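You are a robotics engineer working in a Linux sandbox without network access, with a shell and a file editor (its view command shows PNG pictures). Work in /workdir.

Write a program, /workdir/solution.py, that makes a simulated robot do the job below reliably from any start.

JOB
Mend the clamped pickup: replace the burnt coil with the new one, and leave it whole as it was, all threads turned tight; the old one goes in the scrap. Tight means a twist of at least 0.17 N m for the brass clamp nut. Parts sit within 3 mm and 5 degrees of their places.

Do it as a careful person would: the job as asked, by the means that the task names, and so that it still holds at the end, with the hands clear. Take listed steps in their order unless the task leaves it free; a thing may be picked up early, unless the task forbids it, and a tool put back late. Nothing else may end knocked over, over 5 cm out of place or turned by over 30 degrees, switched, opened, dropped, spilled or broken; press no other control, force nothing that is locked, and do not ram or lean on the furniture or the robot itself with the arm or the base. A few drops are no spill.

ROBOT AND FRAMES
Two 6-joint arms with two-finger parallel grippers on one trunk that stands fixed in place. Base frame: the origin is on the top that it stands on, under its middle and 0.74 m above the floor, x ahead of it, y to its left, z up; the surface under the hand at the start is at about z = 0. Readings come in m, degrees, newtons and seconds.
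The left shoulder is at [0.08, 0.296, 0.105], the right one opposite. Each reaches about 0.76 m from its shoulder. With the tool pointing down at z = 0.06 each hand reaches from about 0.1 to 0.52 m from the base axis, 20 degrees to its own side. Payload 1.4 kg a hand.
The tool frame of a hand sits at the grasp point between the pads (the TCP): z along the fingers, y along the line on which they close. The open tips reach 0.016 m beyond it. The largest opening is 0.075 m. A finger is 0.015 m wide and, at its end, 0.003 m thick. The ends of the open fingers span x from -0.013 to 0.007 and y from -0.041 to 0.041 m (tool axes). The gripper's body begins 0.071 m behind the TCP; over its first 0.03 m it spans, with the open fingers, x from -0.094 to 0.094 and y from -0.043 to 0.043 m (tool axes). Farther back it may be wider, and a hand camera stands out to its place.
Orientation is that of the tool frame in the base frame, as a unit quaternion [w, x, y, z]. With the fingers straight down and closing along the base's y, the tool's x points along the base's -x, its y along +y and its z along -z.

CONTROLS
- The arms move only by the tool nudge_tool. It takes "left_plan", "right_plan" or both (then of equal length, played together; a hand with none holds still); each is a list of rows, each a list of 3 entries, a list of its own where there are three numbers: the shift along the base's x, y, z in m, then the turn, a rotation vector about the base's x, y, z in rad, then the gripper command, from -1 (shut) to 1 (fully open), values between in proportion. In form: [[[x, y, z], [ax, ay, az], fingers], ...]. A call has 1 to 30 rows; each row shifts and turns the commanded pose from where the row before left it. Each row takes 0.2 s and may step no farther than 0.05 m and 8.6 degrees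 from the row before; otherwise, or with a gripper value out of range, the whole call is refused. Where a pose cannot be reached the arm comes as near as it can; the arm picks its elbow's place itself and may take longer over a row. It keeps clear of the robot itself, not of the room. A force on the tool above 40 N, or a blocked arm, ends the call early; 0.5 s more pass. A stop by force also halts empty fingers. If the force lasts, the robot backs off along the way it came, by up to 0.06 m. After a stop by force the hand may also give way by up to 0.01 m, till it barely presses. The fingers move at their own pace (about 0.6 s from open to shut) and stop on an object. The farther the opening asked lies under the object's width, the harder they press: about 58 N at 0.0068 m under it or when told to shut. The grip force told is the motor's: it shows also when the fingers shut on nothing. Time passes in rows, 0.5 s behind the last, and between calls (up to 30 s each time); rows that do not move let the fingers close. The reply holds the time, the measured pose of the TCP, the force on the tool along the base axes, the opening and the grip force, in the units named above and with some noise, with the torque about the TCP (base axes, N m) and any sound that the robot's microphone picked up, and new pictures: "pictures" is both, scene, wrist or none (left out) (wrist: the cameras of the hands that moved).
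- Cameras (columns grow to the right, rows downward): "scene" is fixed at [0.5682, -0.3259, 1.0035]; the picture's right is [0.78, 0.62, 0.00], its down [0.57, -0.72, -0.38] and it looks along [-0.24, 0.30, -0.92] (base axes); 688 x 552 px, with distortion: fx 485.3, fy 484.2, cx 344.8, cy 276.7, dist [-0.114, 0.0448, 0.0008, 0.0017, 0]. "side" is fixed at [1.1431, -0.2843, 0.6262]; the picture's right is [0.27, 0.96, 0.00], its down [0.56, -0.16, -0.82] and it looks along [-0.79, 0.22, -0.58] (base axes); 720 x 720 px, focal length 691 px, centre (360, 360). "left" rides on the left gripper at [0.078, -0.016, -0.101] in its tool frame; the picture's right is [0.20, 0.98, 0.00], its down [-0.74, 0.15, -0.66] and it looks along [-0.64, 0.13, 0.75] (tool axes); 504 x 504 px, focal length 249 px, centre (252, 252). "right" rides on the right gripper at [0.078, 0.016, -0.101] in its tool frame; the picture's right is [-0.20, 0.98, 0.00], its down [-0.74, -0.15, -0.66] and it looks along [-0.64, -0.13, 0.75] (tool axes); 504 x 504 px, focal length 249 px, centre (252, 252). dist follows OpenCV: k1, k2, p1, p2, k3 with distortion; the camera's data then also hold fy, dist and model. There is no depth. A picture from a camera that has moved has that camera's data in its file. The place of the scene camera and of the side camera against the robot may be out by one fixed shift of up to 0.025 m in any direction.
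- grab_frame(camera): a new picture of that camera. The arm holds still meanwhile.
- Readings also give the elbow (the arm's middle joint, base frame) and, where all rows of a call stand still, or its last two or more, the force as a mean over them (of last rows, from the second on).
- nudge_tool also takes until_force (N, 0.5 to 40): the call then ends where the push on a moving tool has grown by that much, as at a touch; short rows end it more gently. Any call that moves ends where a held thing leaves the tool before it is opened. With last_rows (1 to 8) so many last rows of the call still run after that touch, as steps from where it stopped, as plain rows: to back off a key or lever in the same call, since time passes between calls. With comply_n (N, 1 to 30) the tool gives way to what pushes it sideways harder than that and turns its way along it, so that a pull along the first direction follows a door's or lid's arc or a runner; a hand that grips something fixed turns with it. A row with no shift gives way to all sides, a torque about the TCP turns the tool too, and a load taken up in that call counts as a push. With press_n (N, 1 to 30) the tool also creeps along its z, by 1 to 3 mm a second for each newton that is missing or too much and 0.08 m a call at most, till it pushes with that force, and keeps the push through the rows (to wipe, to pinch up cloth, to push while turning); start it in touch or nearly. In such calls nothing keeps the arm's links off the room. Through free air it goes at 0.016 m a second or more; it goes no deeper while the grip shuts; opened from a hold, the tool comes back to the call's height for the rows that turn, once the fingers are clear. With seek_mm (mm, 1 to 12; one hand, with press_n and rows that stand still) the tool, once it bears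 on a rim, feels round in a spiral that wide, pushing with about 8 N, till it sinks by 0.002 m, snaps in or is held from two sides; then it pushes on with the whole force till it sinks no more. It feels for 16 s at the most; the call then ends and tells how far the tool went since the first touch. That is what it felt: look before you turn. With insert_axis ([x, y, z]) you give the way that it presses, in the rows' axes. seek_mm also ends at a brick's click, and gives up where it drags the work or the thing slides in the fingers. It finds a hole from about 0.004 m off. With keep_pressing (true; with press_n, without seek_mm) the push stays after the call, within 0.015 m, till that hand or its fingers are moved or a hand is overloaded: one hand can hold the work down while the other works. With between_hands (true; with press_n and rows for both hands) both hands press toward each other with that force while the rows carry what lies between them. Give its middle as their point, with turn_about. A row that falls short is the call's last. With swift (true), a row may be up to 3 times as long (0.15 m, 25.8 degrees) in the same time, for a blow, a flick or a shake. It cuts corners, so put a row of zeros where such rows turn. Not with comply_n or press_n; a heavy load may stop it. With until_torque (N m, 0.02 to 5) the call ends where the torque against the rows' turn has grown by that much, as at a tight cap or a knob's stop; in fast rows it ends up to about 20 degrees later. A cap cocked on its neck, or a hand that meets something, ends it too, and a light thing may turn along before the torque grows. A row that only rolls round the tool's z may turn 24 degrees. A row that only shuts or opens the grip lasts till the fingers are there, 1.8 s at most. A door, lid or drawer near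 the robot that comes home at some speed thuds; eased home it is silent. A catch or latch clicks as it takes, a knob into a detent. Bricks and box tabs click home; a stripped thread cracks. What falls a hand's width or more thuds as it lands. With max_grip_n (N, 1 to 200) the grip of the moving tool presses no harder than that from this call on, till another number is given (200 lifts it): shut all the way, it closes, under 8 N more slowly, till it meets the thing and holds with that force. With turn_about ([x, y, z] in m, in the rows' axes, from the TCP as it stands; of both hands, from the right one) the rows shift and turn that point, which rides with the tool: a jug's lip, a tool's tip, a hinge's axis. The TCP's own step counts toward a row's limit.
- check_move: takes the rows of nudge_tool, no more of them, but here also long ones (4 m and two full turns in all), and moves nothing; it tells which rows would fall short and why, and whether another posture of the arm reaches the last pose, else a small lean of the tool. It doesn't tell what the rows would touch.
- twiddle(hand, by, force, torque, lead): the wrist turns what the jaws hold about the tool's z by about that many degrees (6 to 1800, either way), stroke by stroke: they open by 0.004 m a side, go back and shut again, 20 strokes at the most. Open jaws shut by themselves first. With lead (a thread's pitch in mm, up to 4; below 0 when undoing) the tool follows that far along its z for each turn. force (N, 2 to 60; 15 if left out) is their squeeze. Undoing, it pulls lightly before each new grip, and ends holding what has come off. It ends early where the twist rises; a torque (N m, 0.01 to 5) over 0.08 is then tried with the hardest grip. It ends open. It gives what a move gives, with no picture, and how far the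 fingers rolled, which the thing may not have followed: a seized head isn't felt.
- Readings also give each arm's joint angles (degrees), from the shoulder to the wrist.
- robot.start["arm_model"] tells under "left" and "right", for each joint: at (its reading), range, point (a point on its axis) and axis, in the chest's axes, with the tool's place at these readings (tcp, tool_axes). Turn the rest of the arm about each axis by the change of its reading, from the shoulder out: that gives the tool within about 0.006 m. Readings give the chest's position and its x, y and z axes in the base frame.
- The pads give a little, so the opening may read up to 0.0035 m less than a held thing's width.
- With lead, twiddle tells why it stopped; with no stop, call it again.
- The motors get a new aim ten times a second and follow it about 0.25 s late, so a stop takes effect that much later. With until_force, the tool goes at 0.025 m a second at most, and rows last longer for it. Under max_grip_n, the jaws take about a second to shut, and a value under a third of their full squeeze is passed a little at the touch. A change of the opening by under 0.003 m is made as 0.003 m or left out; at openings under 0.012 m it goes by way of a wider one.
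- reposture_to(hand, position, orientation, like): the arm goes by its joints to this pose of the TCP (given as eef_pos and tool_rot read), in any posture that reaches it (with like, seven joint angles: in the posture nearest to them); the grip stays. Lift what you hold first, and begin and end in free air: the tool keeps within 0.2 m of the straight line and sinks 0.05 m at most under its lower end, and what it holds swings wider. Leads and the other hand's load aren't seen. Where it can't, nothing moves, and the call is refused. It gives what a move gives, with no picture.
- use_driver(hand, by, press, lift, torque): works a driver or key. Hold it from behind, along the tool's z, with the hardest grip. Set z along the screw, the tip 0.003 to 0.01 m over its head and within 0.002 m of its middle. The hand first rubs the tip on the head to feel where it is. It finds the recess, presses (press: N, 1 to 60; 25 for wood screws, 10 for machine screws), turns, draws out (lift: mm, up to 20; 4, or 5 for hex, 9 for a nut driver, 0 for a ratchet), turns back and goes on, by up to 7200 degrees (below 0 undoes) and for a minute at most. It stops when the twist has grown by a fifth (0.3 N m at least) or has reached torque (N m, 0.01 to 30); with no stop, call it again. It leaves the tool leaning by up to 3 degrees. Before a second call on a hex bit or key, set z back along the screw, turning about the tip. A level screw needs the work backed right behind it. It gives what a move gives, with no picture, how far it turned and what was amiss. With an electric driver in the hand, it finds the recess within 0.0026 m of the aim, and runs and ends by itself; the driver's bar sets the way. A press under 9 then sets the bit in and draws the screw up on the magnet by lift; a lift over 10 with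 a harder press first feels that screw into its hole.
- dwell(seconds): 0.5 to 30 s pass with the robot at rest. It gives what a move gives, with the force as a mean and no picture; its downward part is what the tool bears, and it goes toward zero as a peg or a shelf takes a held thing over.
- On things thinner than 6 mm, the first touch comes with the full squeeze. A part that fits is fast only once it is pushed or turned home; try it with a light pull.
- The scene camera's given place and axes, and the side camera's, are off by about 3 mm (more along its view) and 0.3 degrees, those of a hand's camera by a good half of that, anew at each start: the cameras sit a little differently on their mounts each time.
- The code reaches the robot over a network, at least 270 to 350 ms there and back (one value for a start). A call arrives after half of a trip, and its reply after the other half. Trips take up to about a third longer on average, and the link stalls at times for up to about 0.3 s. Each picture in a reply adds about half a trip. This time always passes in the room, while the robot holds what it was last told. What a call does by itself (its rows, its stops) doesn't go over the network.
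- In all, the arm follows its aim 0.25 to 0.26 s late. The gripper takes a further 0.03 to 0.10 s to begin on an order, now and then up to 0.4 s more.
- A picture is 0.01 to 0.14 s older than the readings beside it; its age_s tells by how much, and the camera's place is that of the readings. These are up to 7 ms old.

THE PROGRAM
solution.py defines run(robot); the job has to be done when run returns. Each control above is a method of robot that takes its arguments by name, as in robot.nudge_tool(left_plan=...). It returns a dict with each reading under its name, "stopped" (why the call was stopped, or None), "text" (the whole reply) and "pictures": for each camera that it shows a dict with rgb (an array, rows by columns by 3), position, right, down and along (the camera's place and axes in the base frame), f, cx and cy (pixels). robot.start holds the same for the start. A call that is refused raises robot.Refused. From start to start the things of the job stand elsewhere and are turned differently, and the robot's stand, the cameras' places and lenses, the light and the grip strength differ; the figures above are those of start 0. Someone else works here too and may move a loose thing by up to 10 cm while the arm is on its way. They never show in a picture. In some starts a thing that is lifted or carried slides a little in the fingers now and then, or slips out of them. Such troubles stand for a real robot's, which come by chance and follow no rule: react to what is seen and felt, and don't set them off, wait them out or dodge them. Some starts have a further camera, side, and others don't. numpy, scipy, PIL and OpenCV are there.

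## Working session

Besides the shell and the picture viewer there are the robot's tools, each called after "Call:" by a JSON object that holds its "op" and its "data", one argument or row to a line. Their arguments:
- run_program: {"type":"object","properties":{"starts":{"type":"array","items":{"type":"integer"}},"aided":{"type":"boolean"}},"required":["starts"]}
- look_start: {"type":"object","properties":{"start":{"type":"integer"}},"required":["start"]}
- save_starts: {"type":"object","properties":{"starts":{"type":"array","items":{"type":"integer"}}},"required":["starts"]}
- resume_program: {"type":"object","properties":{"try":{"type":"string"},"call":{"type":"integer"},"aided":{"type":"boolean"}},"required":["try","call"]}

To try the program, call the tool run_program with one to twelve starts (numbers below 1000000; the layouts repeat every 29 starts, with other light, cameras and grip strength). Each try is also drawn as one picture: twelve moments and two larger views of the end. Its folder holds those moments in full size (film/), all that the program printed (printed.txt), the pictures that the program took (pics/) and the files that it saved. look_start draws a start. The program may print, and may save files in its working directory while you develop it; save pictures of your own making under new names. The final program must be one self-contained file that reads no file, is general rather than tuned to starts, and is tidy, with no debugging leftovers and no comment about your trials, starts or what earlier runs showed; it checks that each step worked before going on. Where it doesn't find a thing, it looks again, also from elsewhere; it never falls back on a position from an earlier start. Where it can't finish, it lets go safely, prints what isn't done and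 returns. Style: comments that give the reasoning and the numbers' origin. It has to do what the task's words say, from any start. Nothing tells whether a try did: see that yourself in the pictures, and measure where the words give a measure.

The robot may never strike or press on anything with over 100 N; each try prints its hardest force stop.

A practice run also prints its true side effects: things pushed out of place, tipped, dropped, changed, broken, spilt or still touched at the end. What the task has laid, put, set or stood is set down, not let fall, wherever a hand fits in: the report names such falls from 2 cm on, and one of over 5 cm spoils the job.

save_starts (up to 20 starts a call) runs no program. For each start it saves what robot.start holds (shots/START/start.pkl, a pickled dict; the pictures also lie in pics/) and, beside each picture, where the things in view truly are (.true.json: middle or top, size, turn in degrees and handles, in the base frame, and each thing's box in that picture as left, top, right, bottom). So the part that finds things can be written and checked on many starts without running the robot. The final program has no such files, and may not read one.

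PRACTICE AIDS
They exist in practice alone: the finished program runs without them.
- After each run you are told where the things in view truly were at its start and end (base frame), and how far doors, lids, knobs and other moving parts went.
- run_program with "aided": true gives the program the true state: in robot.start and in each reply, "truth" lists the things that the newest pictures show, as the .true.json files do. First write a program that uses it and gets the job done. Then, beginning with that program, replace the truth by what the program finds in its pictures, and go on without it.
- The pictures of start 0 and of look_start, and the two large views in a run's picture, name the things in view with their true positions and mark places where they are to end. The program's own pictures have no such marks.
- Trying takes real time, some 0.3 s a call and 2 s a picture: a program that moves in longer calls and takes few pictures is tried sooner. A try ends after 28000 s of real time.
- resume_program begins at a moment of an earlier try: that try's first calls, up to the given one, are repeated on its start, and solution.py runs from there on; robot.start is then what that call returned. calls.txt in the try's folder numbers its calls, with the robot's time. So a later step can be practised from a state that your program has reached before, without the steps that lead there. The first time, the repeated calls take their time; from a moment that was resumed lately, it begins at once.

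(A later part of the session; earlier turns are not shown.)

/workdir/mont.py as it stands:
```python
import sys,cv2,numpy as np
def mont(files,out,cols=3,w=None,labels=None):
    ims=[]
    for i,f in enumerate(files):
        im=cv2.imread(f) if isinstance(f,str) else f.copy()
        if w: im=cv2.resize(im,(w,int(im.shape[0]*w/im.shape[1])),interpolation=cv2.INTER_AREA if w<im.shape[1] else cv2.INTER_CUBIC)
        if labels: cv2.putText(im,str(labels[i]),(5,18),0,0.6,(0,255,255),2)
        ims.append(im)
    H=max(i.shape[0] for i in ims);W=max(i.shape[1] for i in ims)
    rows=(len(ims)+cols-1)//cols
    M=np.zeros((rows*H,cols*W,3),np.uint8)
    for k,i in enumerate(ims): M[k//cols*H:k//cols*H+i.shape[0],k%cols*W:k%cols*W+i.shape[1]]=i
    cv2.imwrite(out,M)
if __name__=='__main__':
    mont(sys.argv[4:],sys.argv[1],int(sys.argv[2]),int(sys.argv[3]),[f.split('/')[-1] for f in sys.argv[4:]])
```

View /workdir/v/a.png

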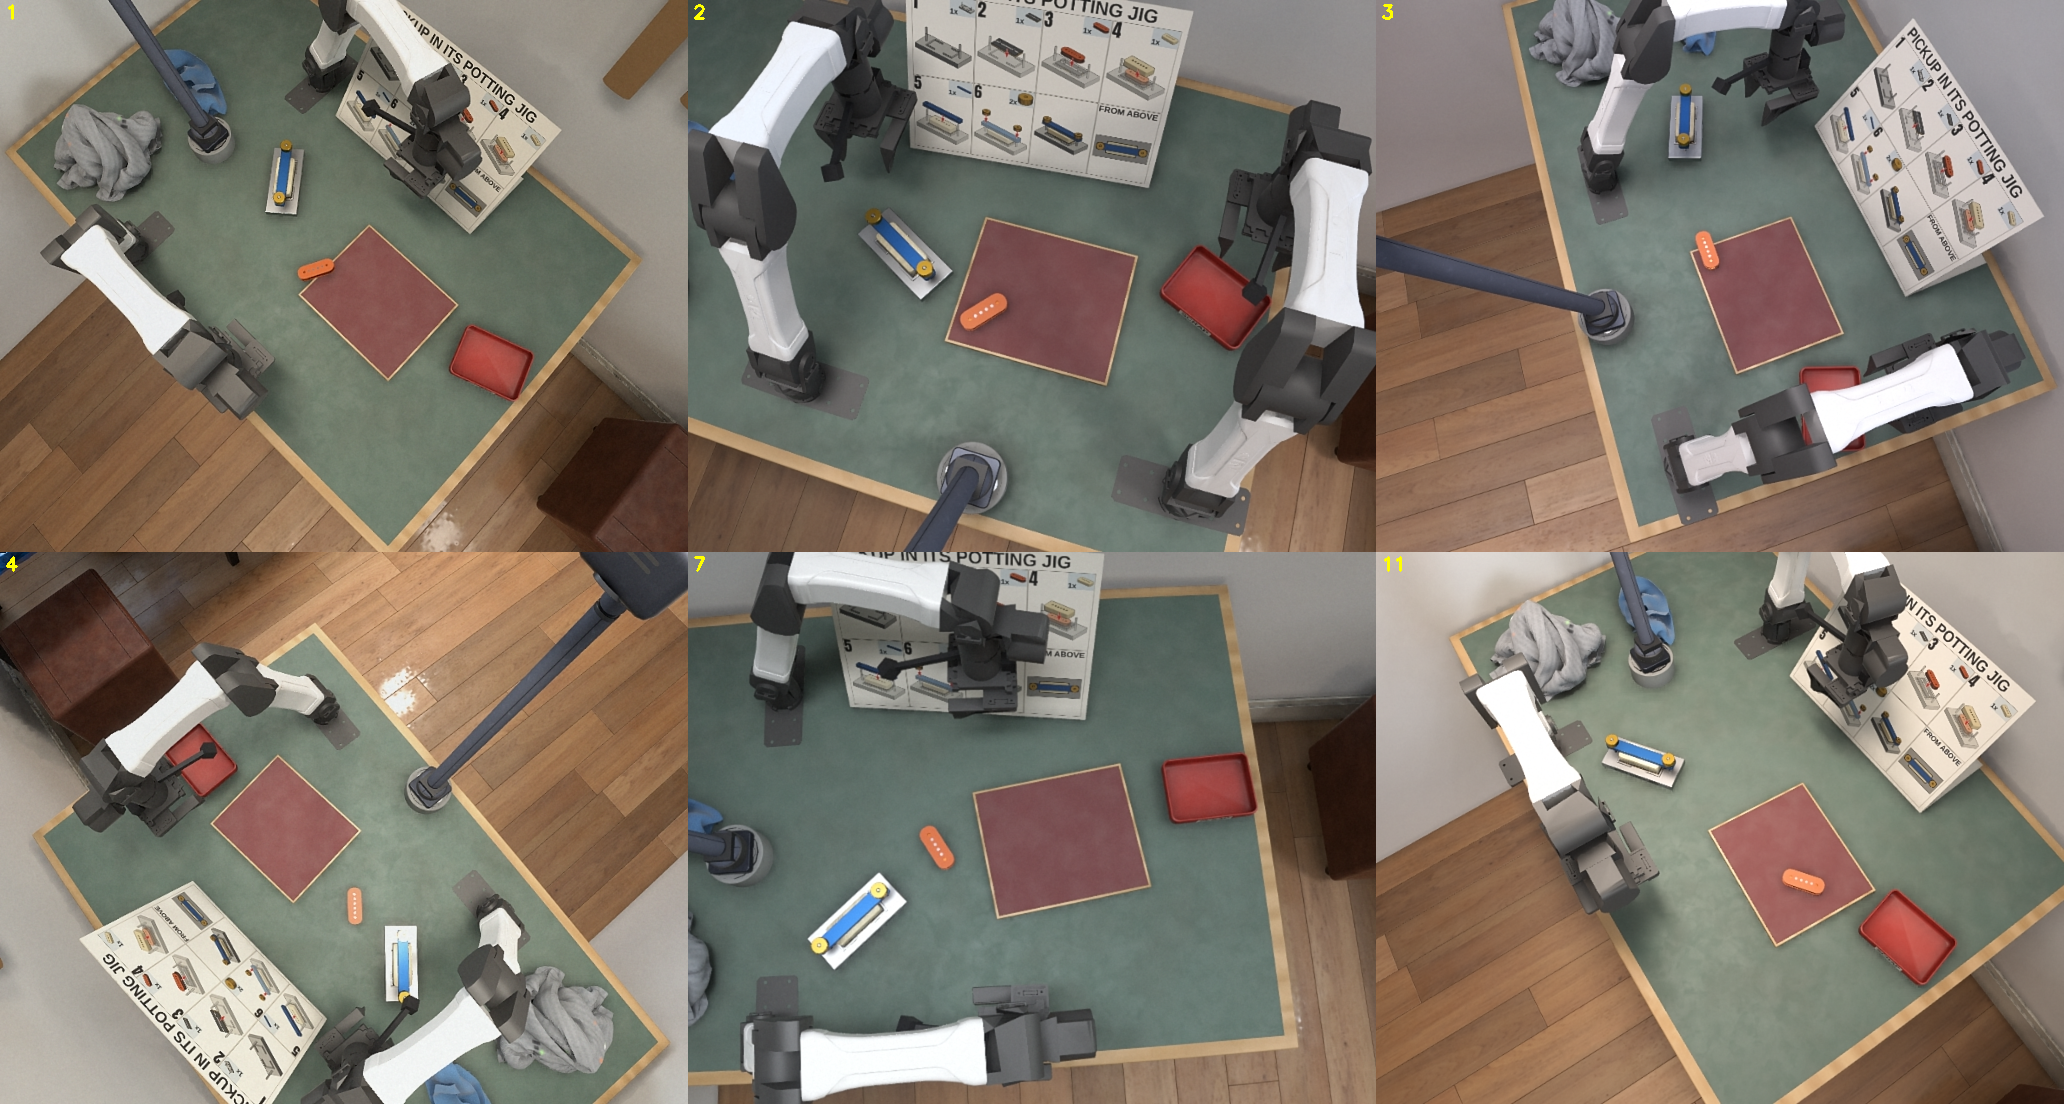

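View /workdir/v/b.png

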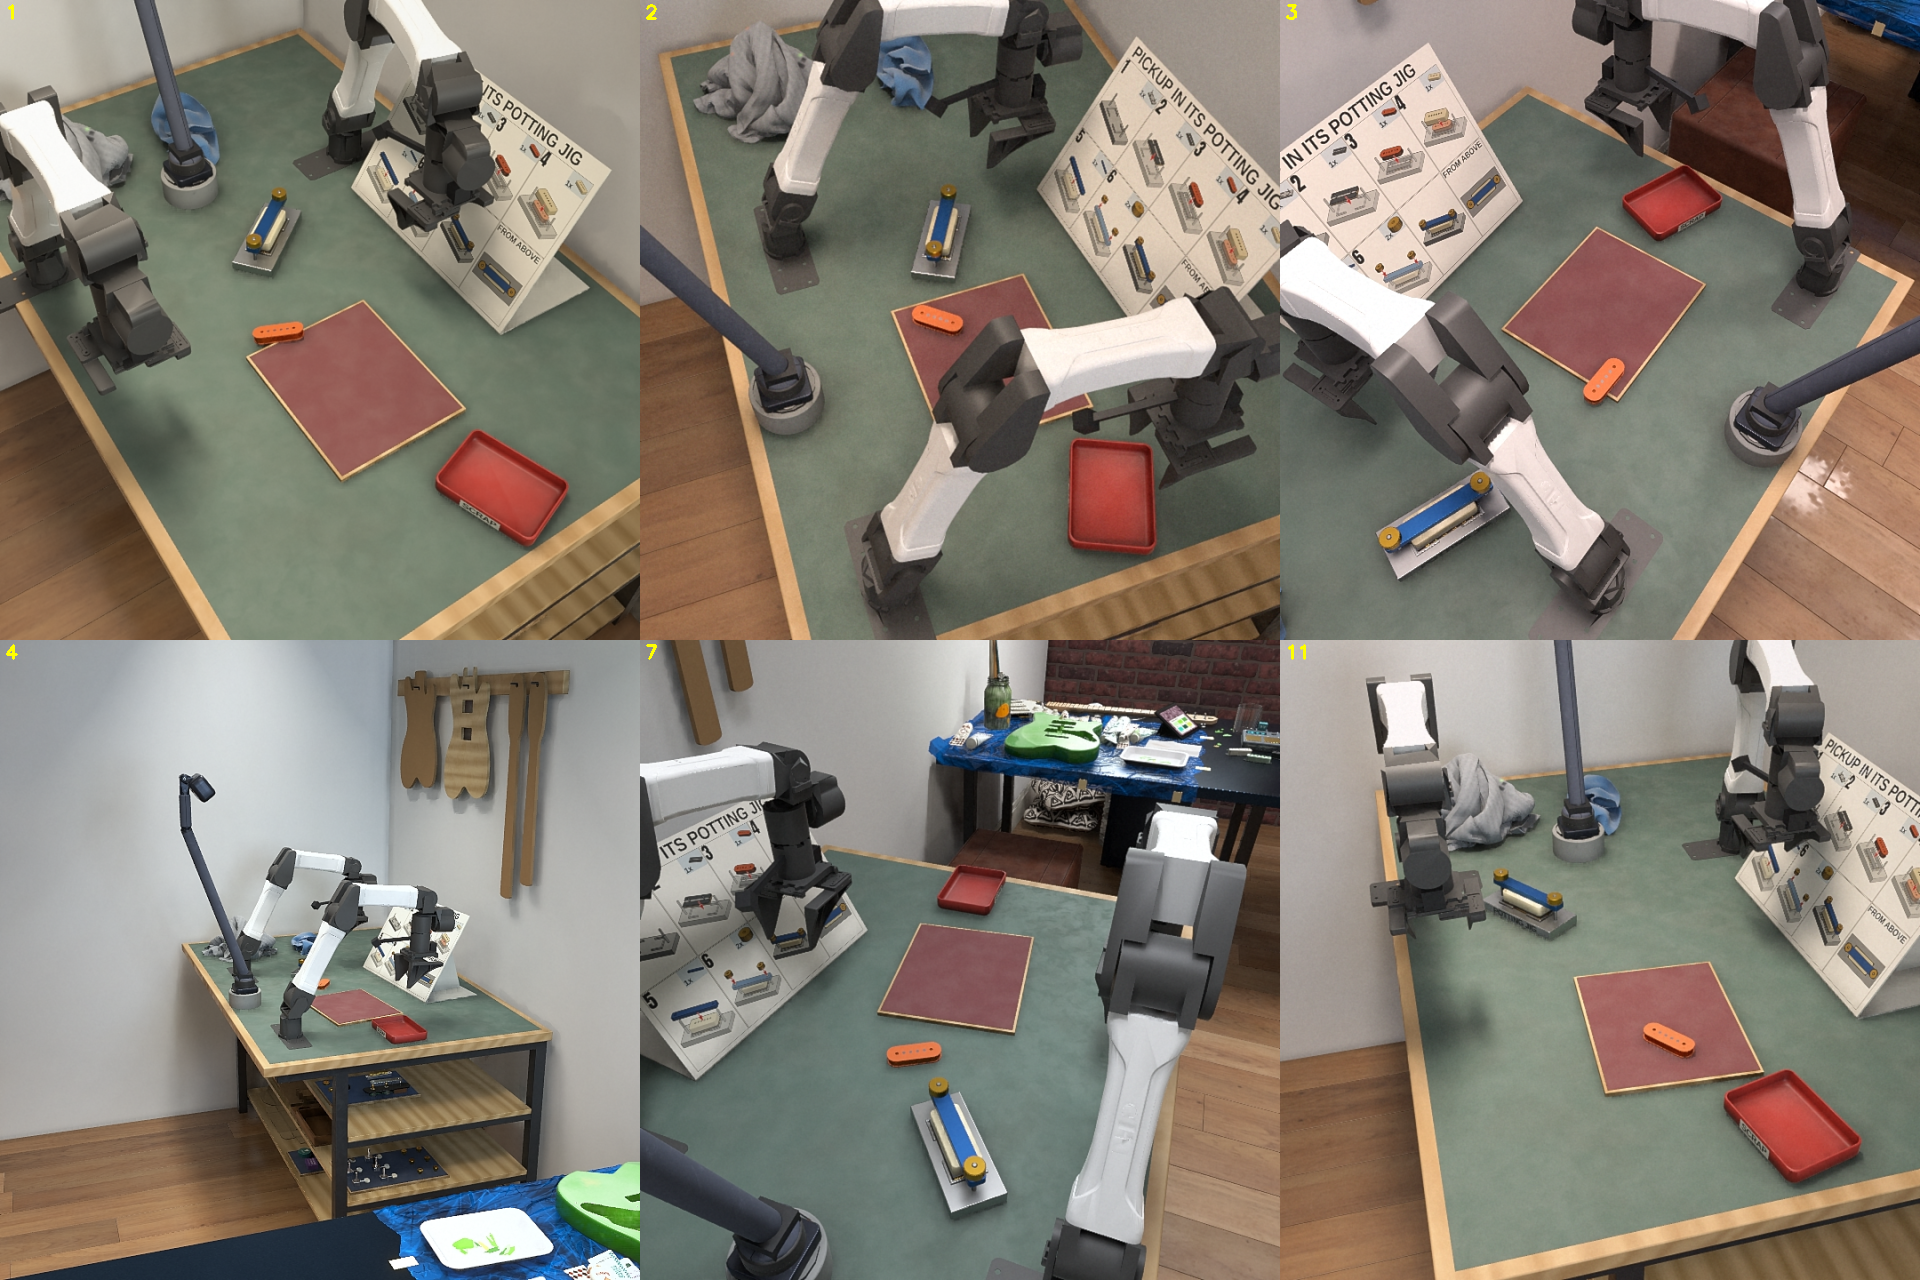

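```bash
cd /workdir; python3 -c "
import cv2,json
im=cv2.imread('shots/2/pics/000_scene.png')[0:200,210:520]
cv2.imwrite('v/a.png',cv2.resize(im,None,fx=5,fy=5,interpolation=cv2.INTER_CUBIC))
for s in [7,11,1,3,6,20]:
  d=json.load(open(f'shots/{s}/pics/000_scene.true.json'))
  for t in d['things']:
    if t['name'] in('scrap','new coil','scrap tray'): print(s,t)
from mont import mont
S=[2,3,12,14,16,23]
mont([f'shots/{s}/pics/000_{c}.png' for c in ['left','right'] for s in S],'v/b.png',4,None,S+S)
"
```

```text
7 {'name': 'new coil', 'centre': [0.333, -0.003, 0.007], 'size': [0.079, 0.03, 0.013], 'yaw': 120.0, 'tilt': 0, 'foot_top_z': [0.0, 0.013], 'box': [232, 274, 266, 318]}
7 {'name': 'scrap', 'top': [0.8, 0.07, 0.004], 'size': [0.144, 0.104], 'yaw': 3.0}
11 {'name': 'new coil', 'centre': [0.593, -0.012, 0.016], 'size': [0.079, 0.03, 0.013], 'yaw': 38.0, 'tilt': 0, 'foot_top_z': [0.009, 0.022], 'box': [407, 317, 448, 343]}
11 {'name': 'scrap', 'top': [0.78, 0.087, 0.004], 'size': [0.144, 0.104], 'yaw': 13.0}
1 {'name': 'new coil', 'centre': [0.391, -0.051, 0.013], 'size': [0.079, 0.03, 0.013], 'yaw': 60.0, 'tilt': 15, 'foot_top_z': [-0.001, 0.028], 'box': [298, 258, 334, 281]}
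1 {'name': 'scrap', 'top': [0.788, 0.058, 0.004], 'size': [0.144, 0.104], 'yaw': 19.0}
1 {'name': 'scrap tray', 'centre': [0.788, 0.058, 0.013], 'size': [0.15, 0.11, 0.025], 'yaw': 19.0, 'tilt': 0, 'foot_top_z': [0.0, 0.025], 'box': [448, 325, 534, 402]}
3 {'name': 'new coil', 'centre': [0.223, 0.071, 0.016], 'size': [0.079, 0.03, 0.013], 'yaw': -89.0, 'tilt': 0, 'foot_top_z': [0.009, 0.022], 'box': [320, 231, 343, 270]}
3 {'name': 'scrap', 'top': [0.344, -0.291, 0.004], 'size': [0.144, 0.104], 'yaw': -108.0}
3 {'name': 'scrap tray', 'centre': [0.344, -0.291, 0.013], 'size': [0.15, 0.11, 0.025], 'yaw': -108.0, 'tilt': 0, 'foot_top_z': [0.0, 0.025], 'box': [422, 366, 491, 452]}
6 {'name': 'new coil', 'centre': [0.22, 0.071, 0.014], 'size': [0.079, 0.03, 0.013], 'yaw': 65.0, 'tilt': 13, 'foot_top_z': [-0.001, 0.03], 'box': [338, 277, 369, 300]}
6 {'name': 'scrap', 'top': [0.344, -0.3, 0.004], 'size': [0.144, 0.104], 'yaw': -84.0}
6 {'name': 'scrap tray', 'centre': [0.344, -0.3, 0.013], 'size': [0.15, 0.11, 0.025], 'yaw': -84.0, 'tilt': 0, 'foot_top_z': [0.0, 0.025], 'box': [275, 413, 345, 489]}
20 {'name': 'new coil', 'centre': [0.277, 0.145, 0.007], 'size': [0.079, 0.03, 0.013], 'yaw': 4.0, 'tilt': 0, 'foot_top_z': [0.0, 0.013], 'box': [351, 241, 385, 270]}
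20 {'name': 'scrap', 'top': [0.376, -0.296, 0.004], 'size': [0.144, 0.104], 'yaw': -90.0}
20 {'name': 'scrap tray', 'centre': [0.376, -0.296, 0.013], 'size': [0.15, 0.11, 0.025], 'yaw': -90.0, 'tilt': 0, 'foot_top_z': [0.0, 0.025], 'box': [493, 366, 570, 462]}
```

View /workdir/v/a.png

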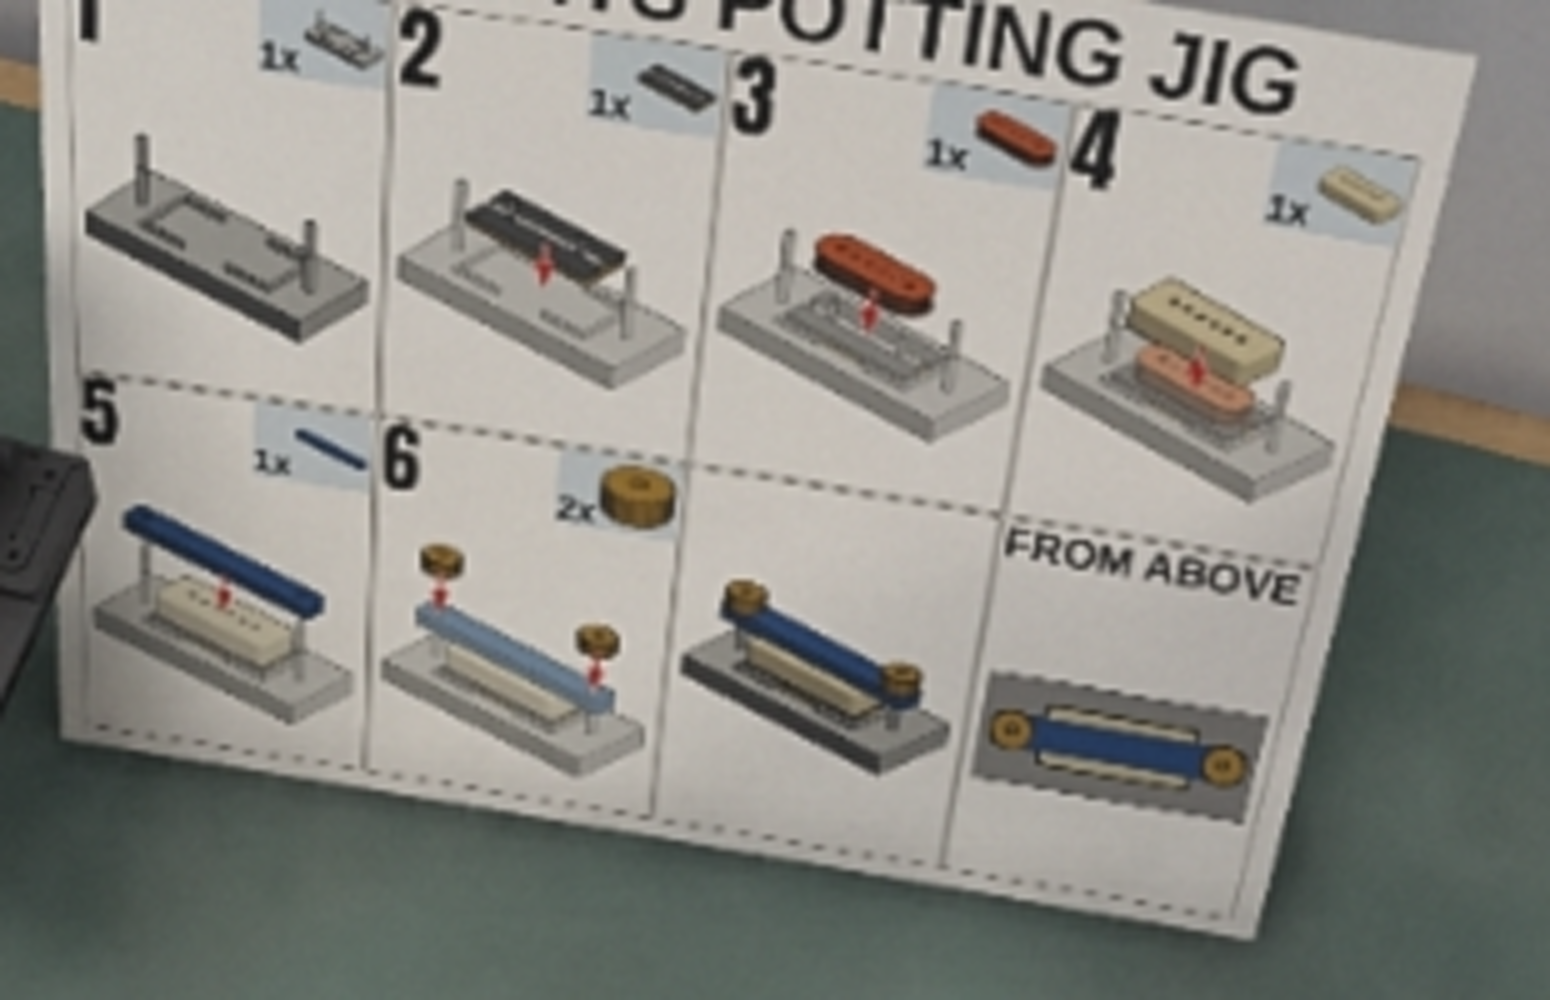

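View /workdir/v/b.png

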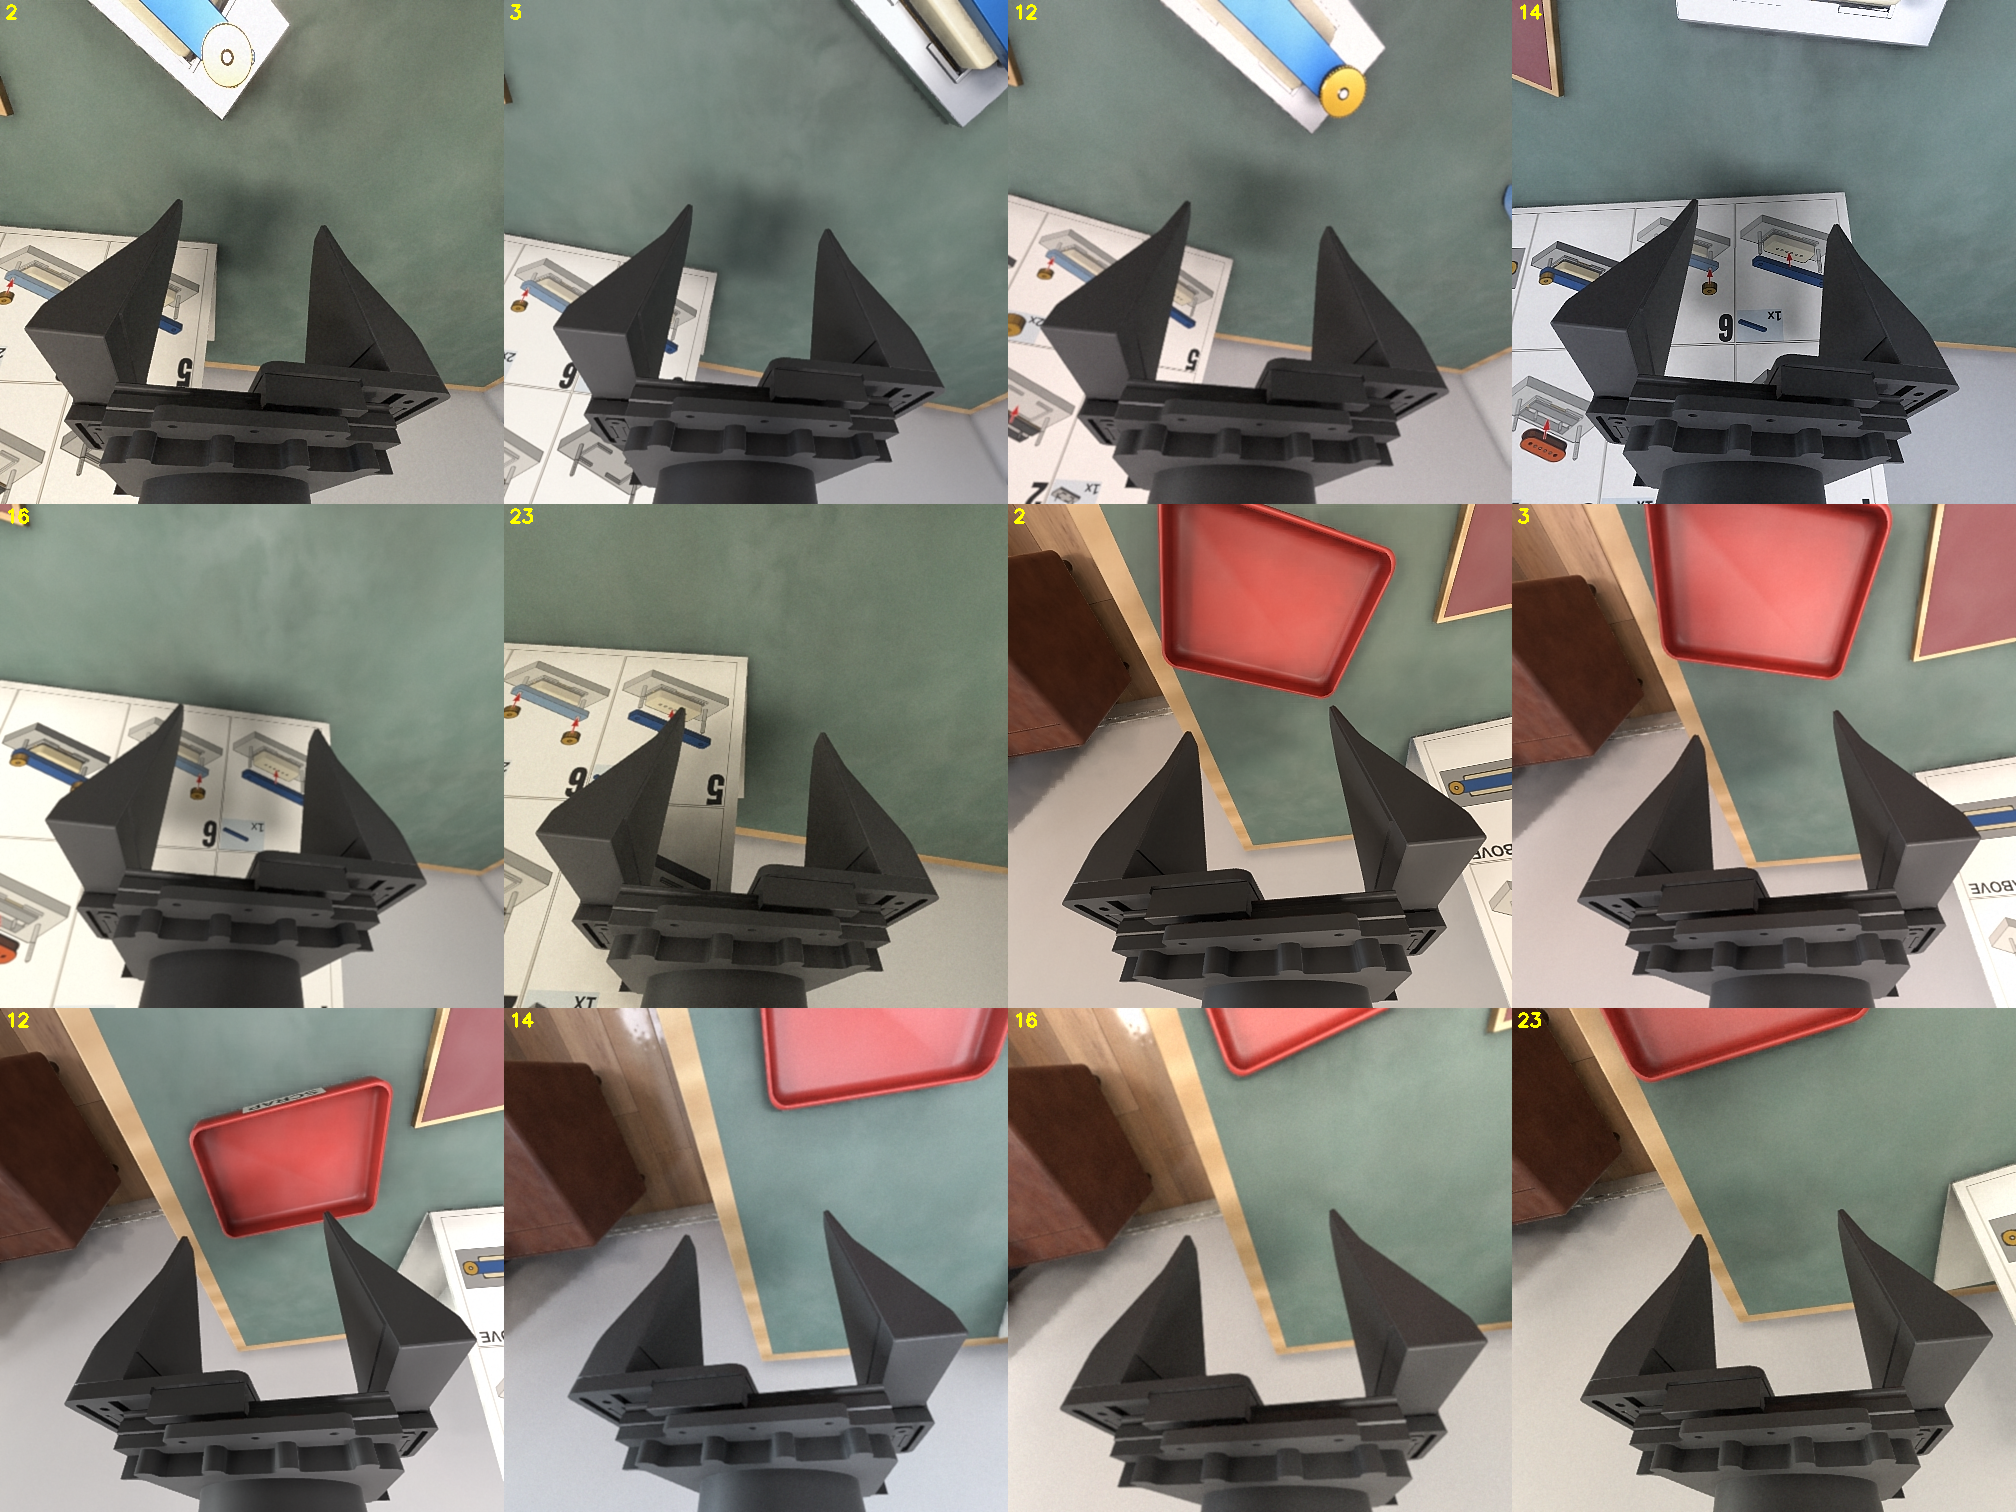

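```bash
cd /workdir; cat > kin0.py <<'E'
import numpy as np,pickle
from scipy.spatial.transform import Rotation as Rot
def fk(m,q,chest=np.array([0,0,0.1051])):
    R=np.eye(3);t=np.zeros(3);pts=[];axs=[]
    for i in [0,1,3,4,5,6]:
        a=np.array(m['axis'][i]);a=a/np.linalg.norm(a);p=np.array(m['point'][i])
        pts.append(R@p+t+chest);axs.append(R@a)
        Ri=Rot.from_rotvec(a*np.radians(q[i]-m['at'][i])).as_matrix()
        t=t+R@(p-Ri@p);R=R@Ri
    return R@np.array(m['tcp'])+t+chest,R@np.array(m['tool_axes']).T,np.array(pts),np.array(axs)
if __name__=='__main__':
    np.set_printoptions(precision=4,suppress=True)
    for s in [0,2,5]:
        st=pickle.load(open(f'shots/{s}/start.pkl','rb'))
        for h in ['left','right']:
            m=st['arm_model'][h]
            p,R,pts,axs=fk(m,[0,0,0,90,90,90,0])
            print(s,h,p,'\n',R,'\n',np.c_[pts,axs])
E
python3 kin0.py | head -60; pip list 2>/dev/null | head -40
```

```text
0 left [0.281  0.3    0.1889] 
 [[-1.      0.0001  0.0001]
 [ 0.0001  1.      0.    ]
 [-0.0001 -0.     -0.9999]] 
 [[ 0.06    0.3     0.0642  0.      0.     -1.    ]
 [ 0.0799  0.3     0.1051  0.0001  1.      0.    ]
 [ 0.08    0.2999  0.3691  0.0001  1.     -0.    ]
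 [ 0.325   0.2999  0.4292  0.0001  1.     -0.    ]
 [ 0.3644  0.3     0.3551  1.     -0.0001  0.0001]
 [ 0.325   0.3     0.3199 -0.0001 -0.      1.    ]]
0 right [ 0.2809 -0.3     0.1888] 
 [[-1.     -0.0001 -0.0001]
 [-0.0001  1.     -0.0001]
 [ 0.     -0.0001 -1.    ]] 
 [[ 0.06   -0.3     0.0642  0.      0.      1.    ]
 [ 0.08   -0.3     0.1051 -0.0001  1.      0.    ]
 [ 0.08   -0.3     0.3691 -0.0001  1.     -0.    ]
 [ 0.325  -0.3     0.4291 -0.0001  1.     -0.    ]
 [ 0.3645 -0.3     0.3552 -1.     -0.0001  0.0001]
 [ 0.325  -0.3     0.3198 -0.0001 -0.0001 -1.    ]]
2 left [0.2809 0.3    0.1888] 
 [[-1.     -0.0001 -0.0001]
 [-0.      1.     -0.    ]
 [ 0.0001 -0.     -1.    ]] 
 [[ 0.06    0.3     0.0642  0.      0.     -1.    ]
 [ 0.08    0.3     0.1051 -0.      1.      0.    ]
 [ 0.08    0.3     0.3692 -0.      1.     -0.    ]
 [ 0.325   0.3     0.4291 -0.      1.     -0.    ]
 [ 0.3645  0.3     0.3552  1.      0.     -0.0001]
 [ 0.325   0.3     0.3198  0.0001  0.      1.    ]]
2 right [ 0.281  -0.3     0.1888] 
 [[-1.      0.     -0.0001]
 [ 0.      1.     -0.0001]
 [ 0.0001 -0.0001 -1.    ]] 
 [[ 0.06   -0.3     0.0642  0.      0.      1.    ]
 [ 0.08   -0.3     0.1051  0.      1.      0.    ]
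 [ 0.08   -0.3     0.3691  0.      1.     -0.    ]
 [ 0.3251 -0.2999  0.4291  0.      1.     -0.    ]
 [ 0.3645 -0.3     0.3551 -1.      0.      0.0001]
 [ 0.325  -0.3     0.3198 -0.0001 -0.0001 -1.    ]]
5 left [0.2809 0.3    0.1888] 
 [[-1.      0.      0.    ]
 [ 0.      1.      0.    ]
 [-0.0001  0.     -1.    ]] 
 [[ 0.06    0.3     0.0642  0.      0.     -1.    ]
 [ 0.08    0.3     0.1051  0.0001  1.      0.    ]
 [ 0.0799  0.3     0.3691  0.0001  1.     -0.    ]
 [ 0.325   0.2999  0.4292  0.0001  1.     -0.    ]
 [ 0.3644  0.3     0.3552  1.     -0.0001  0.    ]
 [ 0.325   0.2999  0.3199 -0.     -0.      1.    ]]
5 right [ 0.2809 -0.3     0.1888] 
 [[-1.     -0.0001 -0.    ]
 [-0.0001  1.      0.    ]
 [ 0.     -0.     -1.    ]] 
 [[ 0.06   -0.3     0.0642  0.      0.      1.    ]
 [ 0.08   -0.3     0.1051 -0.0001  1.      0.    ]
 [ 0.0799 -0.3     0.3692 -0.0001  1.     -0.    ]
 [ 0.3249 -0.3     0.4291 -0.0001  1.     -0.    ]
 [ 0.3645 -0.3     0.3551 -1.     -0.0001  0.    ]
 [ 0.3249 -0.3     0.3198 -0.      0.     -1.    ]]
```

```bash
cd /workdir; cat > solution.py <<'E'
import numpy as np, os, sys, pickle, time
from scipy.spatial.transform import Rotation as Rot
def qR(q): return Rot.from_quat([q[1],q[2],q[3],q[0]]).as_matrix()
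def down(yaw):
    c,s=np.cos(np.radians(yaw)),np.sin(np.radians(yaw))
    return np.array([[c,-s,0],[s,c,0],[0,0,1]])@np.diag([-1.,1,-1])
def run(robot):
    np.set_printoptions(precision=4,suppress=True,linewidth=150)
    print(os.getcwd(), os.listdir('.'), os.path.exists('/workdir/kin0.py'), sys.version, os.cpu_count())
    print([k for k in dir(robot) if not k.startswith('_')])
    print(robot.start.get('truth'))
    last=robot.start
    h='left'
    log=[]
    def pose(): return np.array(last[h+'_eef_pos']),qR(last[h+'_tool_rot'])
    def show(tag,p=None,R=None):
        pm,Rm=pose()
        print(tag,'t',last['time_s'],'p',pm, '' if p is None else ('err',(pm-p)*1000,np.degrees(Rot.from_matrix(Rm@R.T).as_rotvec())),'F',last[h+'_contact_force'],last[h+'_wrist_torque'],last[h+'_joint angles'],last['stopped'])
    cp,cR=pose()
    def go(p,R,g=1,step=0.03,tail=0):
        nonlocal last,cp,cR
        d=p-cp; w=Rot.from_matrix(R@cR.T).as_rotvec()
        n=int(max(1,np.ceil(np.linalg.norm(d)/step),np.ceil(np.linalg.norm(w)/0.14)))
        last=robot.nudge_tool(**{h+'_plan':[[list(d/n),list(w/n),g]]*n+[[[0,0,0],[0,0,0],g]]*tail})
        cp,cR=p.copy(),R.copy()
        show('go',p,R)
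    def pic():
        r=robot.grab_frame(camera=h); log.append(r); return r
    J=np.array([0.302,0.216,0.0]); yaw=61
    go(J+[0,0,0.16],down(yaw)); print(last['text'])
    r=pic(); print(r['text'], r.keys())
    print(robot.check_move(left_plan=[[[0,0,0.1],[0,0,0],1],[[0.4,0,-0.1],[0,0,0],1]]))
    go(J+[0,0,0.12],down(yaw)); pic()
    go(J+[0,0,0.09],down(yaw)); pic()
    for i in range(3): go(cp,cR)
    for ax in range(3):
        for sg in (1,-1):
            for i in range(6):
                go(cp+np.eye(3)[ax]*0.001*sg,cR)
    go(J+[0,0,0.1],down(0)); pic()
    go(J+[0,0,0.1],down(-29)); pic()
    go(J+[0,0,0.1],down(-90)); pic()
    for g in (0.5,0,-0.5,-1):
        go(cp,cR,g,tail=3); pic(); print(last[h+'_gripper_width'],last[h+'_finger_force'])
    pickle.dump(log,open('log.pkl','wb'))
E
```

```text
(no output)
```

Call:
{"op": "run_program", "data": {
  "starts": [2],
  "aided": true
}}

```text
start 2: the program ran to its end; ended at 65 s after 60 calls; force stops 0; side effects: none; picture: runs/003_start2/film.png
truly, at the start (base frame, m): potting jig middle [0.302, 0.216, 0.033], turned -119.0 degrees; magnet plate middle [0.302, 0.216, 0.028], turned -119.0 degrees; new coil middle [0.243, 0.061, 0.016], turned 139.0 degrees; cream pickup cover middle [0.302, 0.216, 0.034], turned -119.0 degrees; blue clamp bar middle [0.302, 0.216, 0.048], turned -119.0 degrees; brass clamp nut middle [0.332, 0.27, 0.059], turned -119.0 degrees; brass clamp nut middle [0.272, 0.162, 0.059], turned -119.0 degrees; scrap top [0.369, -0.284, 0.004], turned -115.0 degrees; scrap tray middle [0.369, -0.284, 0.013], turned -115.0 degrees; pickup leaflet middle [0.609, 0.078, 0.133], turned -85.0 degrees; coil board middle [0.294, -0.022, 0.005], turned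 -89.0 degrees; blue cloth middle [0.366, 0.643, 0.019], its own corners [[0.316, 0.63, 0.001], [0.378, 0.555, 0.001], [0.385, 0.576, 0.063], [0.406, 0.781, 0.001]], 24% lying open
truly, at the end (base frame, m): potting jig middle [0.302, 0.216, 0.033], turned -119.0 degrees; magnet plate middle [0.302, 0.216, 0.028], turned -119.0 degrees; new coil middle [0.243, 0.061, 0.016], turned 139.0 degrees; cream pickup cover middle [0.302, 0.216, 0.034], turned -119.0 degrees; blue clamp bar middle [0.302, 0.216, 0.048], turned -119.0 degrees; brass clamp nut middle [0.332, 0.27, 0.059], turned -119.0 degrees; brass clamp nut middle [0.272, 0.162, 0.059], turned -119.0 degrees; scrap top [0.369, -0.284, 0.004], turned -115.0 degrees; scrap tray middle [0.369, -0.284, 0.013], turned -115.0 degrees; coil board middle [0.294, -0.022, 0.005], turned -89.0 degrees; pickup leaflet middle [0.609, 0.078, 0.133], turned -85.0 degrees; blue cloth middle [0.366, 0.643, 0.019], its own corners [[0.316, 0.63, 0.001], [0.378, 0.555, 0.001], [0.385, 0.576, 0.063], [0.406, 0.781, 0.001]], 24% lying open
61 0.0946] ('err', array([-0.5,  0.1, -0.4]), array([-0.0988, -0.0582, -0.5861])) F [0.6, 0.1, -0.4] [-0.02, -0.04, -0.05] [9.8, -0.6, 0.0, 112.1, 68.4, 89.9, 70.1] None
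go t 43.4 p [0.3017 0.2159 0.0944] ('err', array([-0.3, -0.1,  0.4]), array([-0.0988, -0.0582, -0.5861])) F [0.2, 0.7, 1.0] [0.02, -0.03, 0.0] [9.8, -0.6, 0.0, 112.3, 68.3, 89.9, 70.1] None
go t 44.4 p [0.3011 0.2162 0.0936] ('err', array([-0.9,  0.2,  0.6]), array([-0.0582,  0.0988, -0.5861])) F [1.9, -0.5, 0.4] [0.01, -0.01, 0.01] [9.8, -0.6, 0.0, 112.4, 68.2, 89.9, 70.1] None
go t 45.5 p [0.3002 0.216  0.0919] ('err', array([-1.8,  0. , -0.1]), array([-0.1163,  0.1975, -0.5861])) F [1.6, 0.3, 0.7] [-0.04, 0.02, -0.03] [9.8, -0.7, 0.0, 112.9, 67.9, 89.9, 70.1] None
go t 46.5 p [0.3003 0.2163 0.0911] ('err', array([-1.7,  0.3,  0.1]), array([-0.1163,  0.1975, -0.5861])) F [1.0, 0.1, 0.2] [-0.01, -0.01, -0.04] [9.7, -0.6, 0.0, 113.0, 67.7, 89.9, 70.1] None
go t 47.5 p [0.3007 0.2158 0.0908] ('err', array([-1.3, -0.2,  0.8]), array([-0.0582,  0.0988, -0.5861])) F [0.7, 0.9, 0.9] [0.0, 0.01, 0.0] [9.8, -0.6, 0.0, 113.0, 67.6, 89.9, 70.2] None
go t 50.0 p [0.3022 0.2159 0.1   ] ('err', array([ 0.2, -0.1,  0. ]), array([0.    , 0.1146, 0.4584])) F [0.0, -0.6, -0.2] [0.0, 0.0, 0.02] [16.3, 6.0, 0.0, 103.9, 70.1, 90.0, 16.8] None
go t 52.2 p [0.3018 0.2159 0.1   ] ('err', array([-0.2, -0.1,  0. ]), array([-0.1396, -0.0822,  0.1775])) F [1.1, 0.3, 0.3] [-0.03, 0.02, 0.04] [20.6, 6.2, 0.0, 103.7, 70.0, 89.9, -8.3] None
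go t 55.1 p [0.3016 0.2157 0.0999] ('err', array([-0.4, -0.3, -0.1]), array([0.1621, 0.3242, 0.4862])) F [1.7, -0.4, 2.0] [-0.03, -0.01, 0.04] [27.9, 1.0, 0.0, 109.3, 70.0, 90.0, -61.5] None
go t 57.5 p [0.3006 0.2155 0.0996] ('err', array([-1.4, -0.5, -0.4]), array([0.2431, 0.081 , 0.3242])) F [2.5, -0.9, 0.4] [-0.02, 0.02, 0.0] [28.2, 0.7, 0.0, 109.7, 69.8, 90.1, -61.5] None
0.0559 0.1
go t 59.8 p [0.3009 0.2159 0.0995] ('err', array([-1.1, -0.1, -0.5]), array([0.1621, 0.1621, 0.1621])) F [-1.0, 1.2, -0.4] [0.01, -0.03, 0.04] [28.1, 0.8, 0.0, 109.7, 69.8, 90.1, -61.8] None
0.038 0.1
go t 62.1 p [0.3013 0.216  0.0996] ('err', array([-0.7,  0. , -0.4]), array([0.2431, 0.081 , 0.1621])) F [-1.3, -0.9, 0.1] [0.02, -0.02, -0.04] [28.0, 0.8, 0.0, 109.6, 69.8, 90.1, -61.8] None
0.0191 0.0
go t 64.5 p [0.3013 0.2157 0.0997] ('err', array([-0.7, -0.3, -0.3]), array([ 0.2431,  0.081 , -0.    ])) F [1.3, 0.7, 0.3] [-0.04, 0.01, -0.02] [28.0, 0.8, 0.0, 109.6, 69.8, 90.1, -61.9] None
0.0 39.0
```

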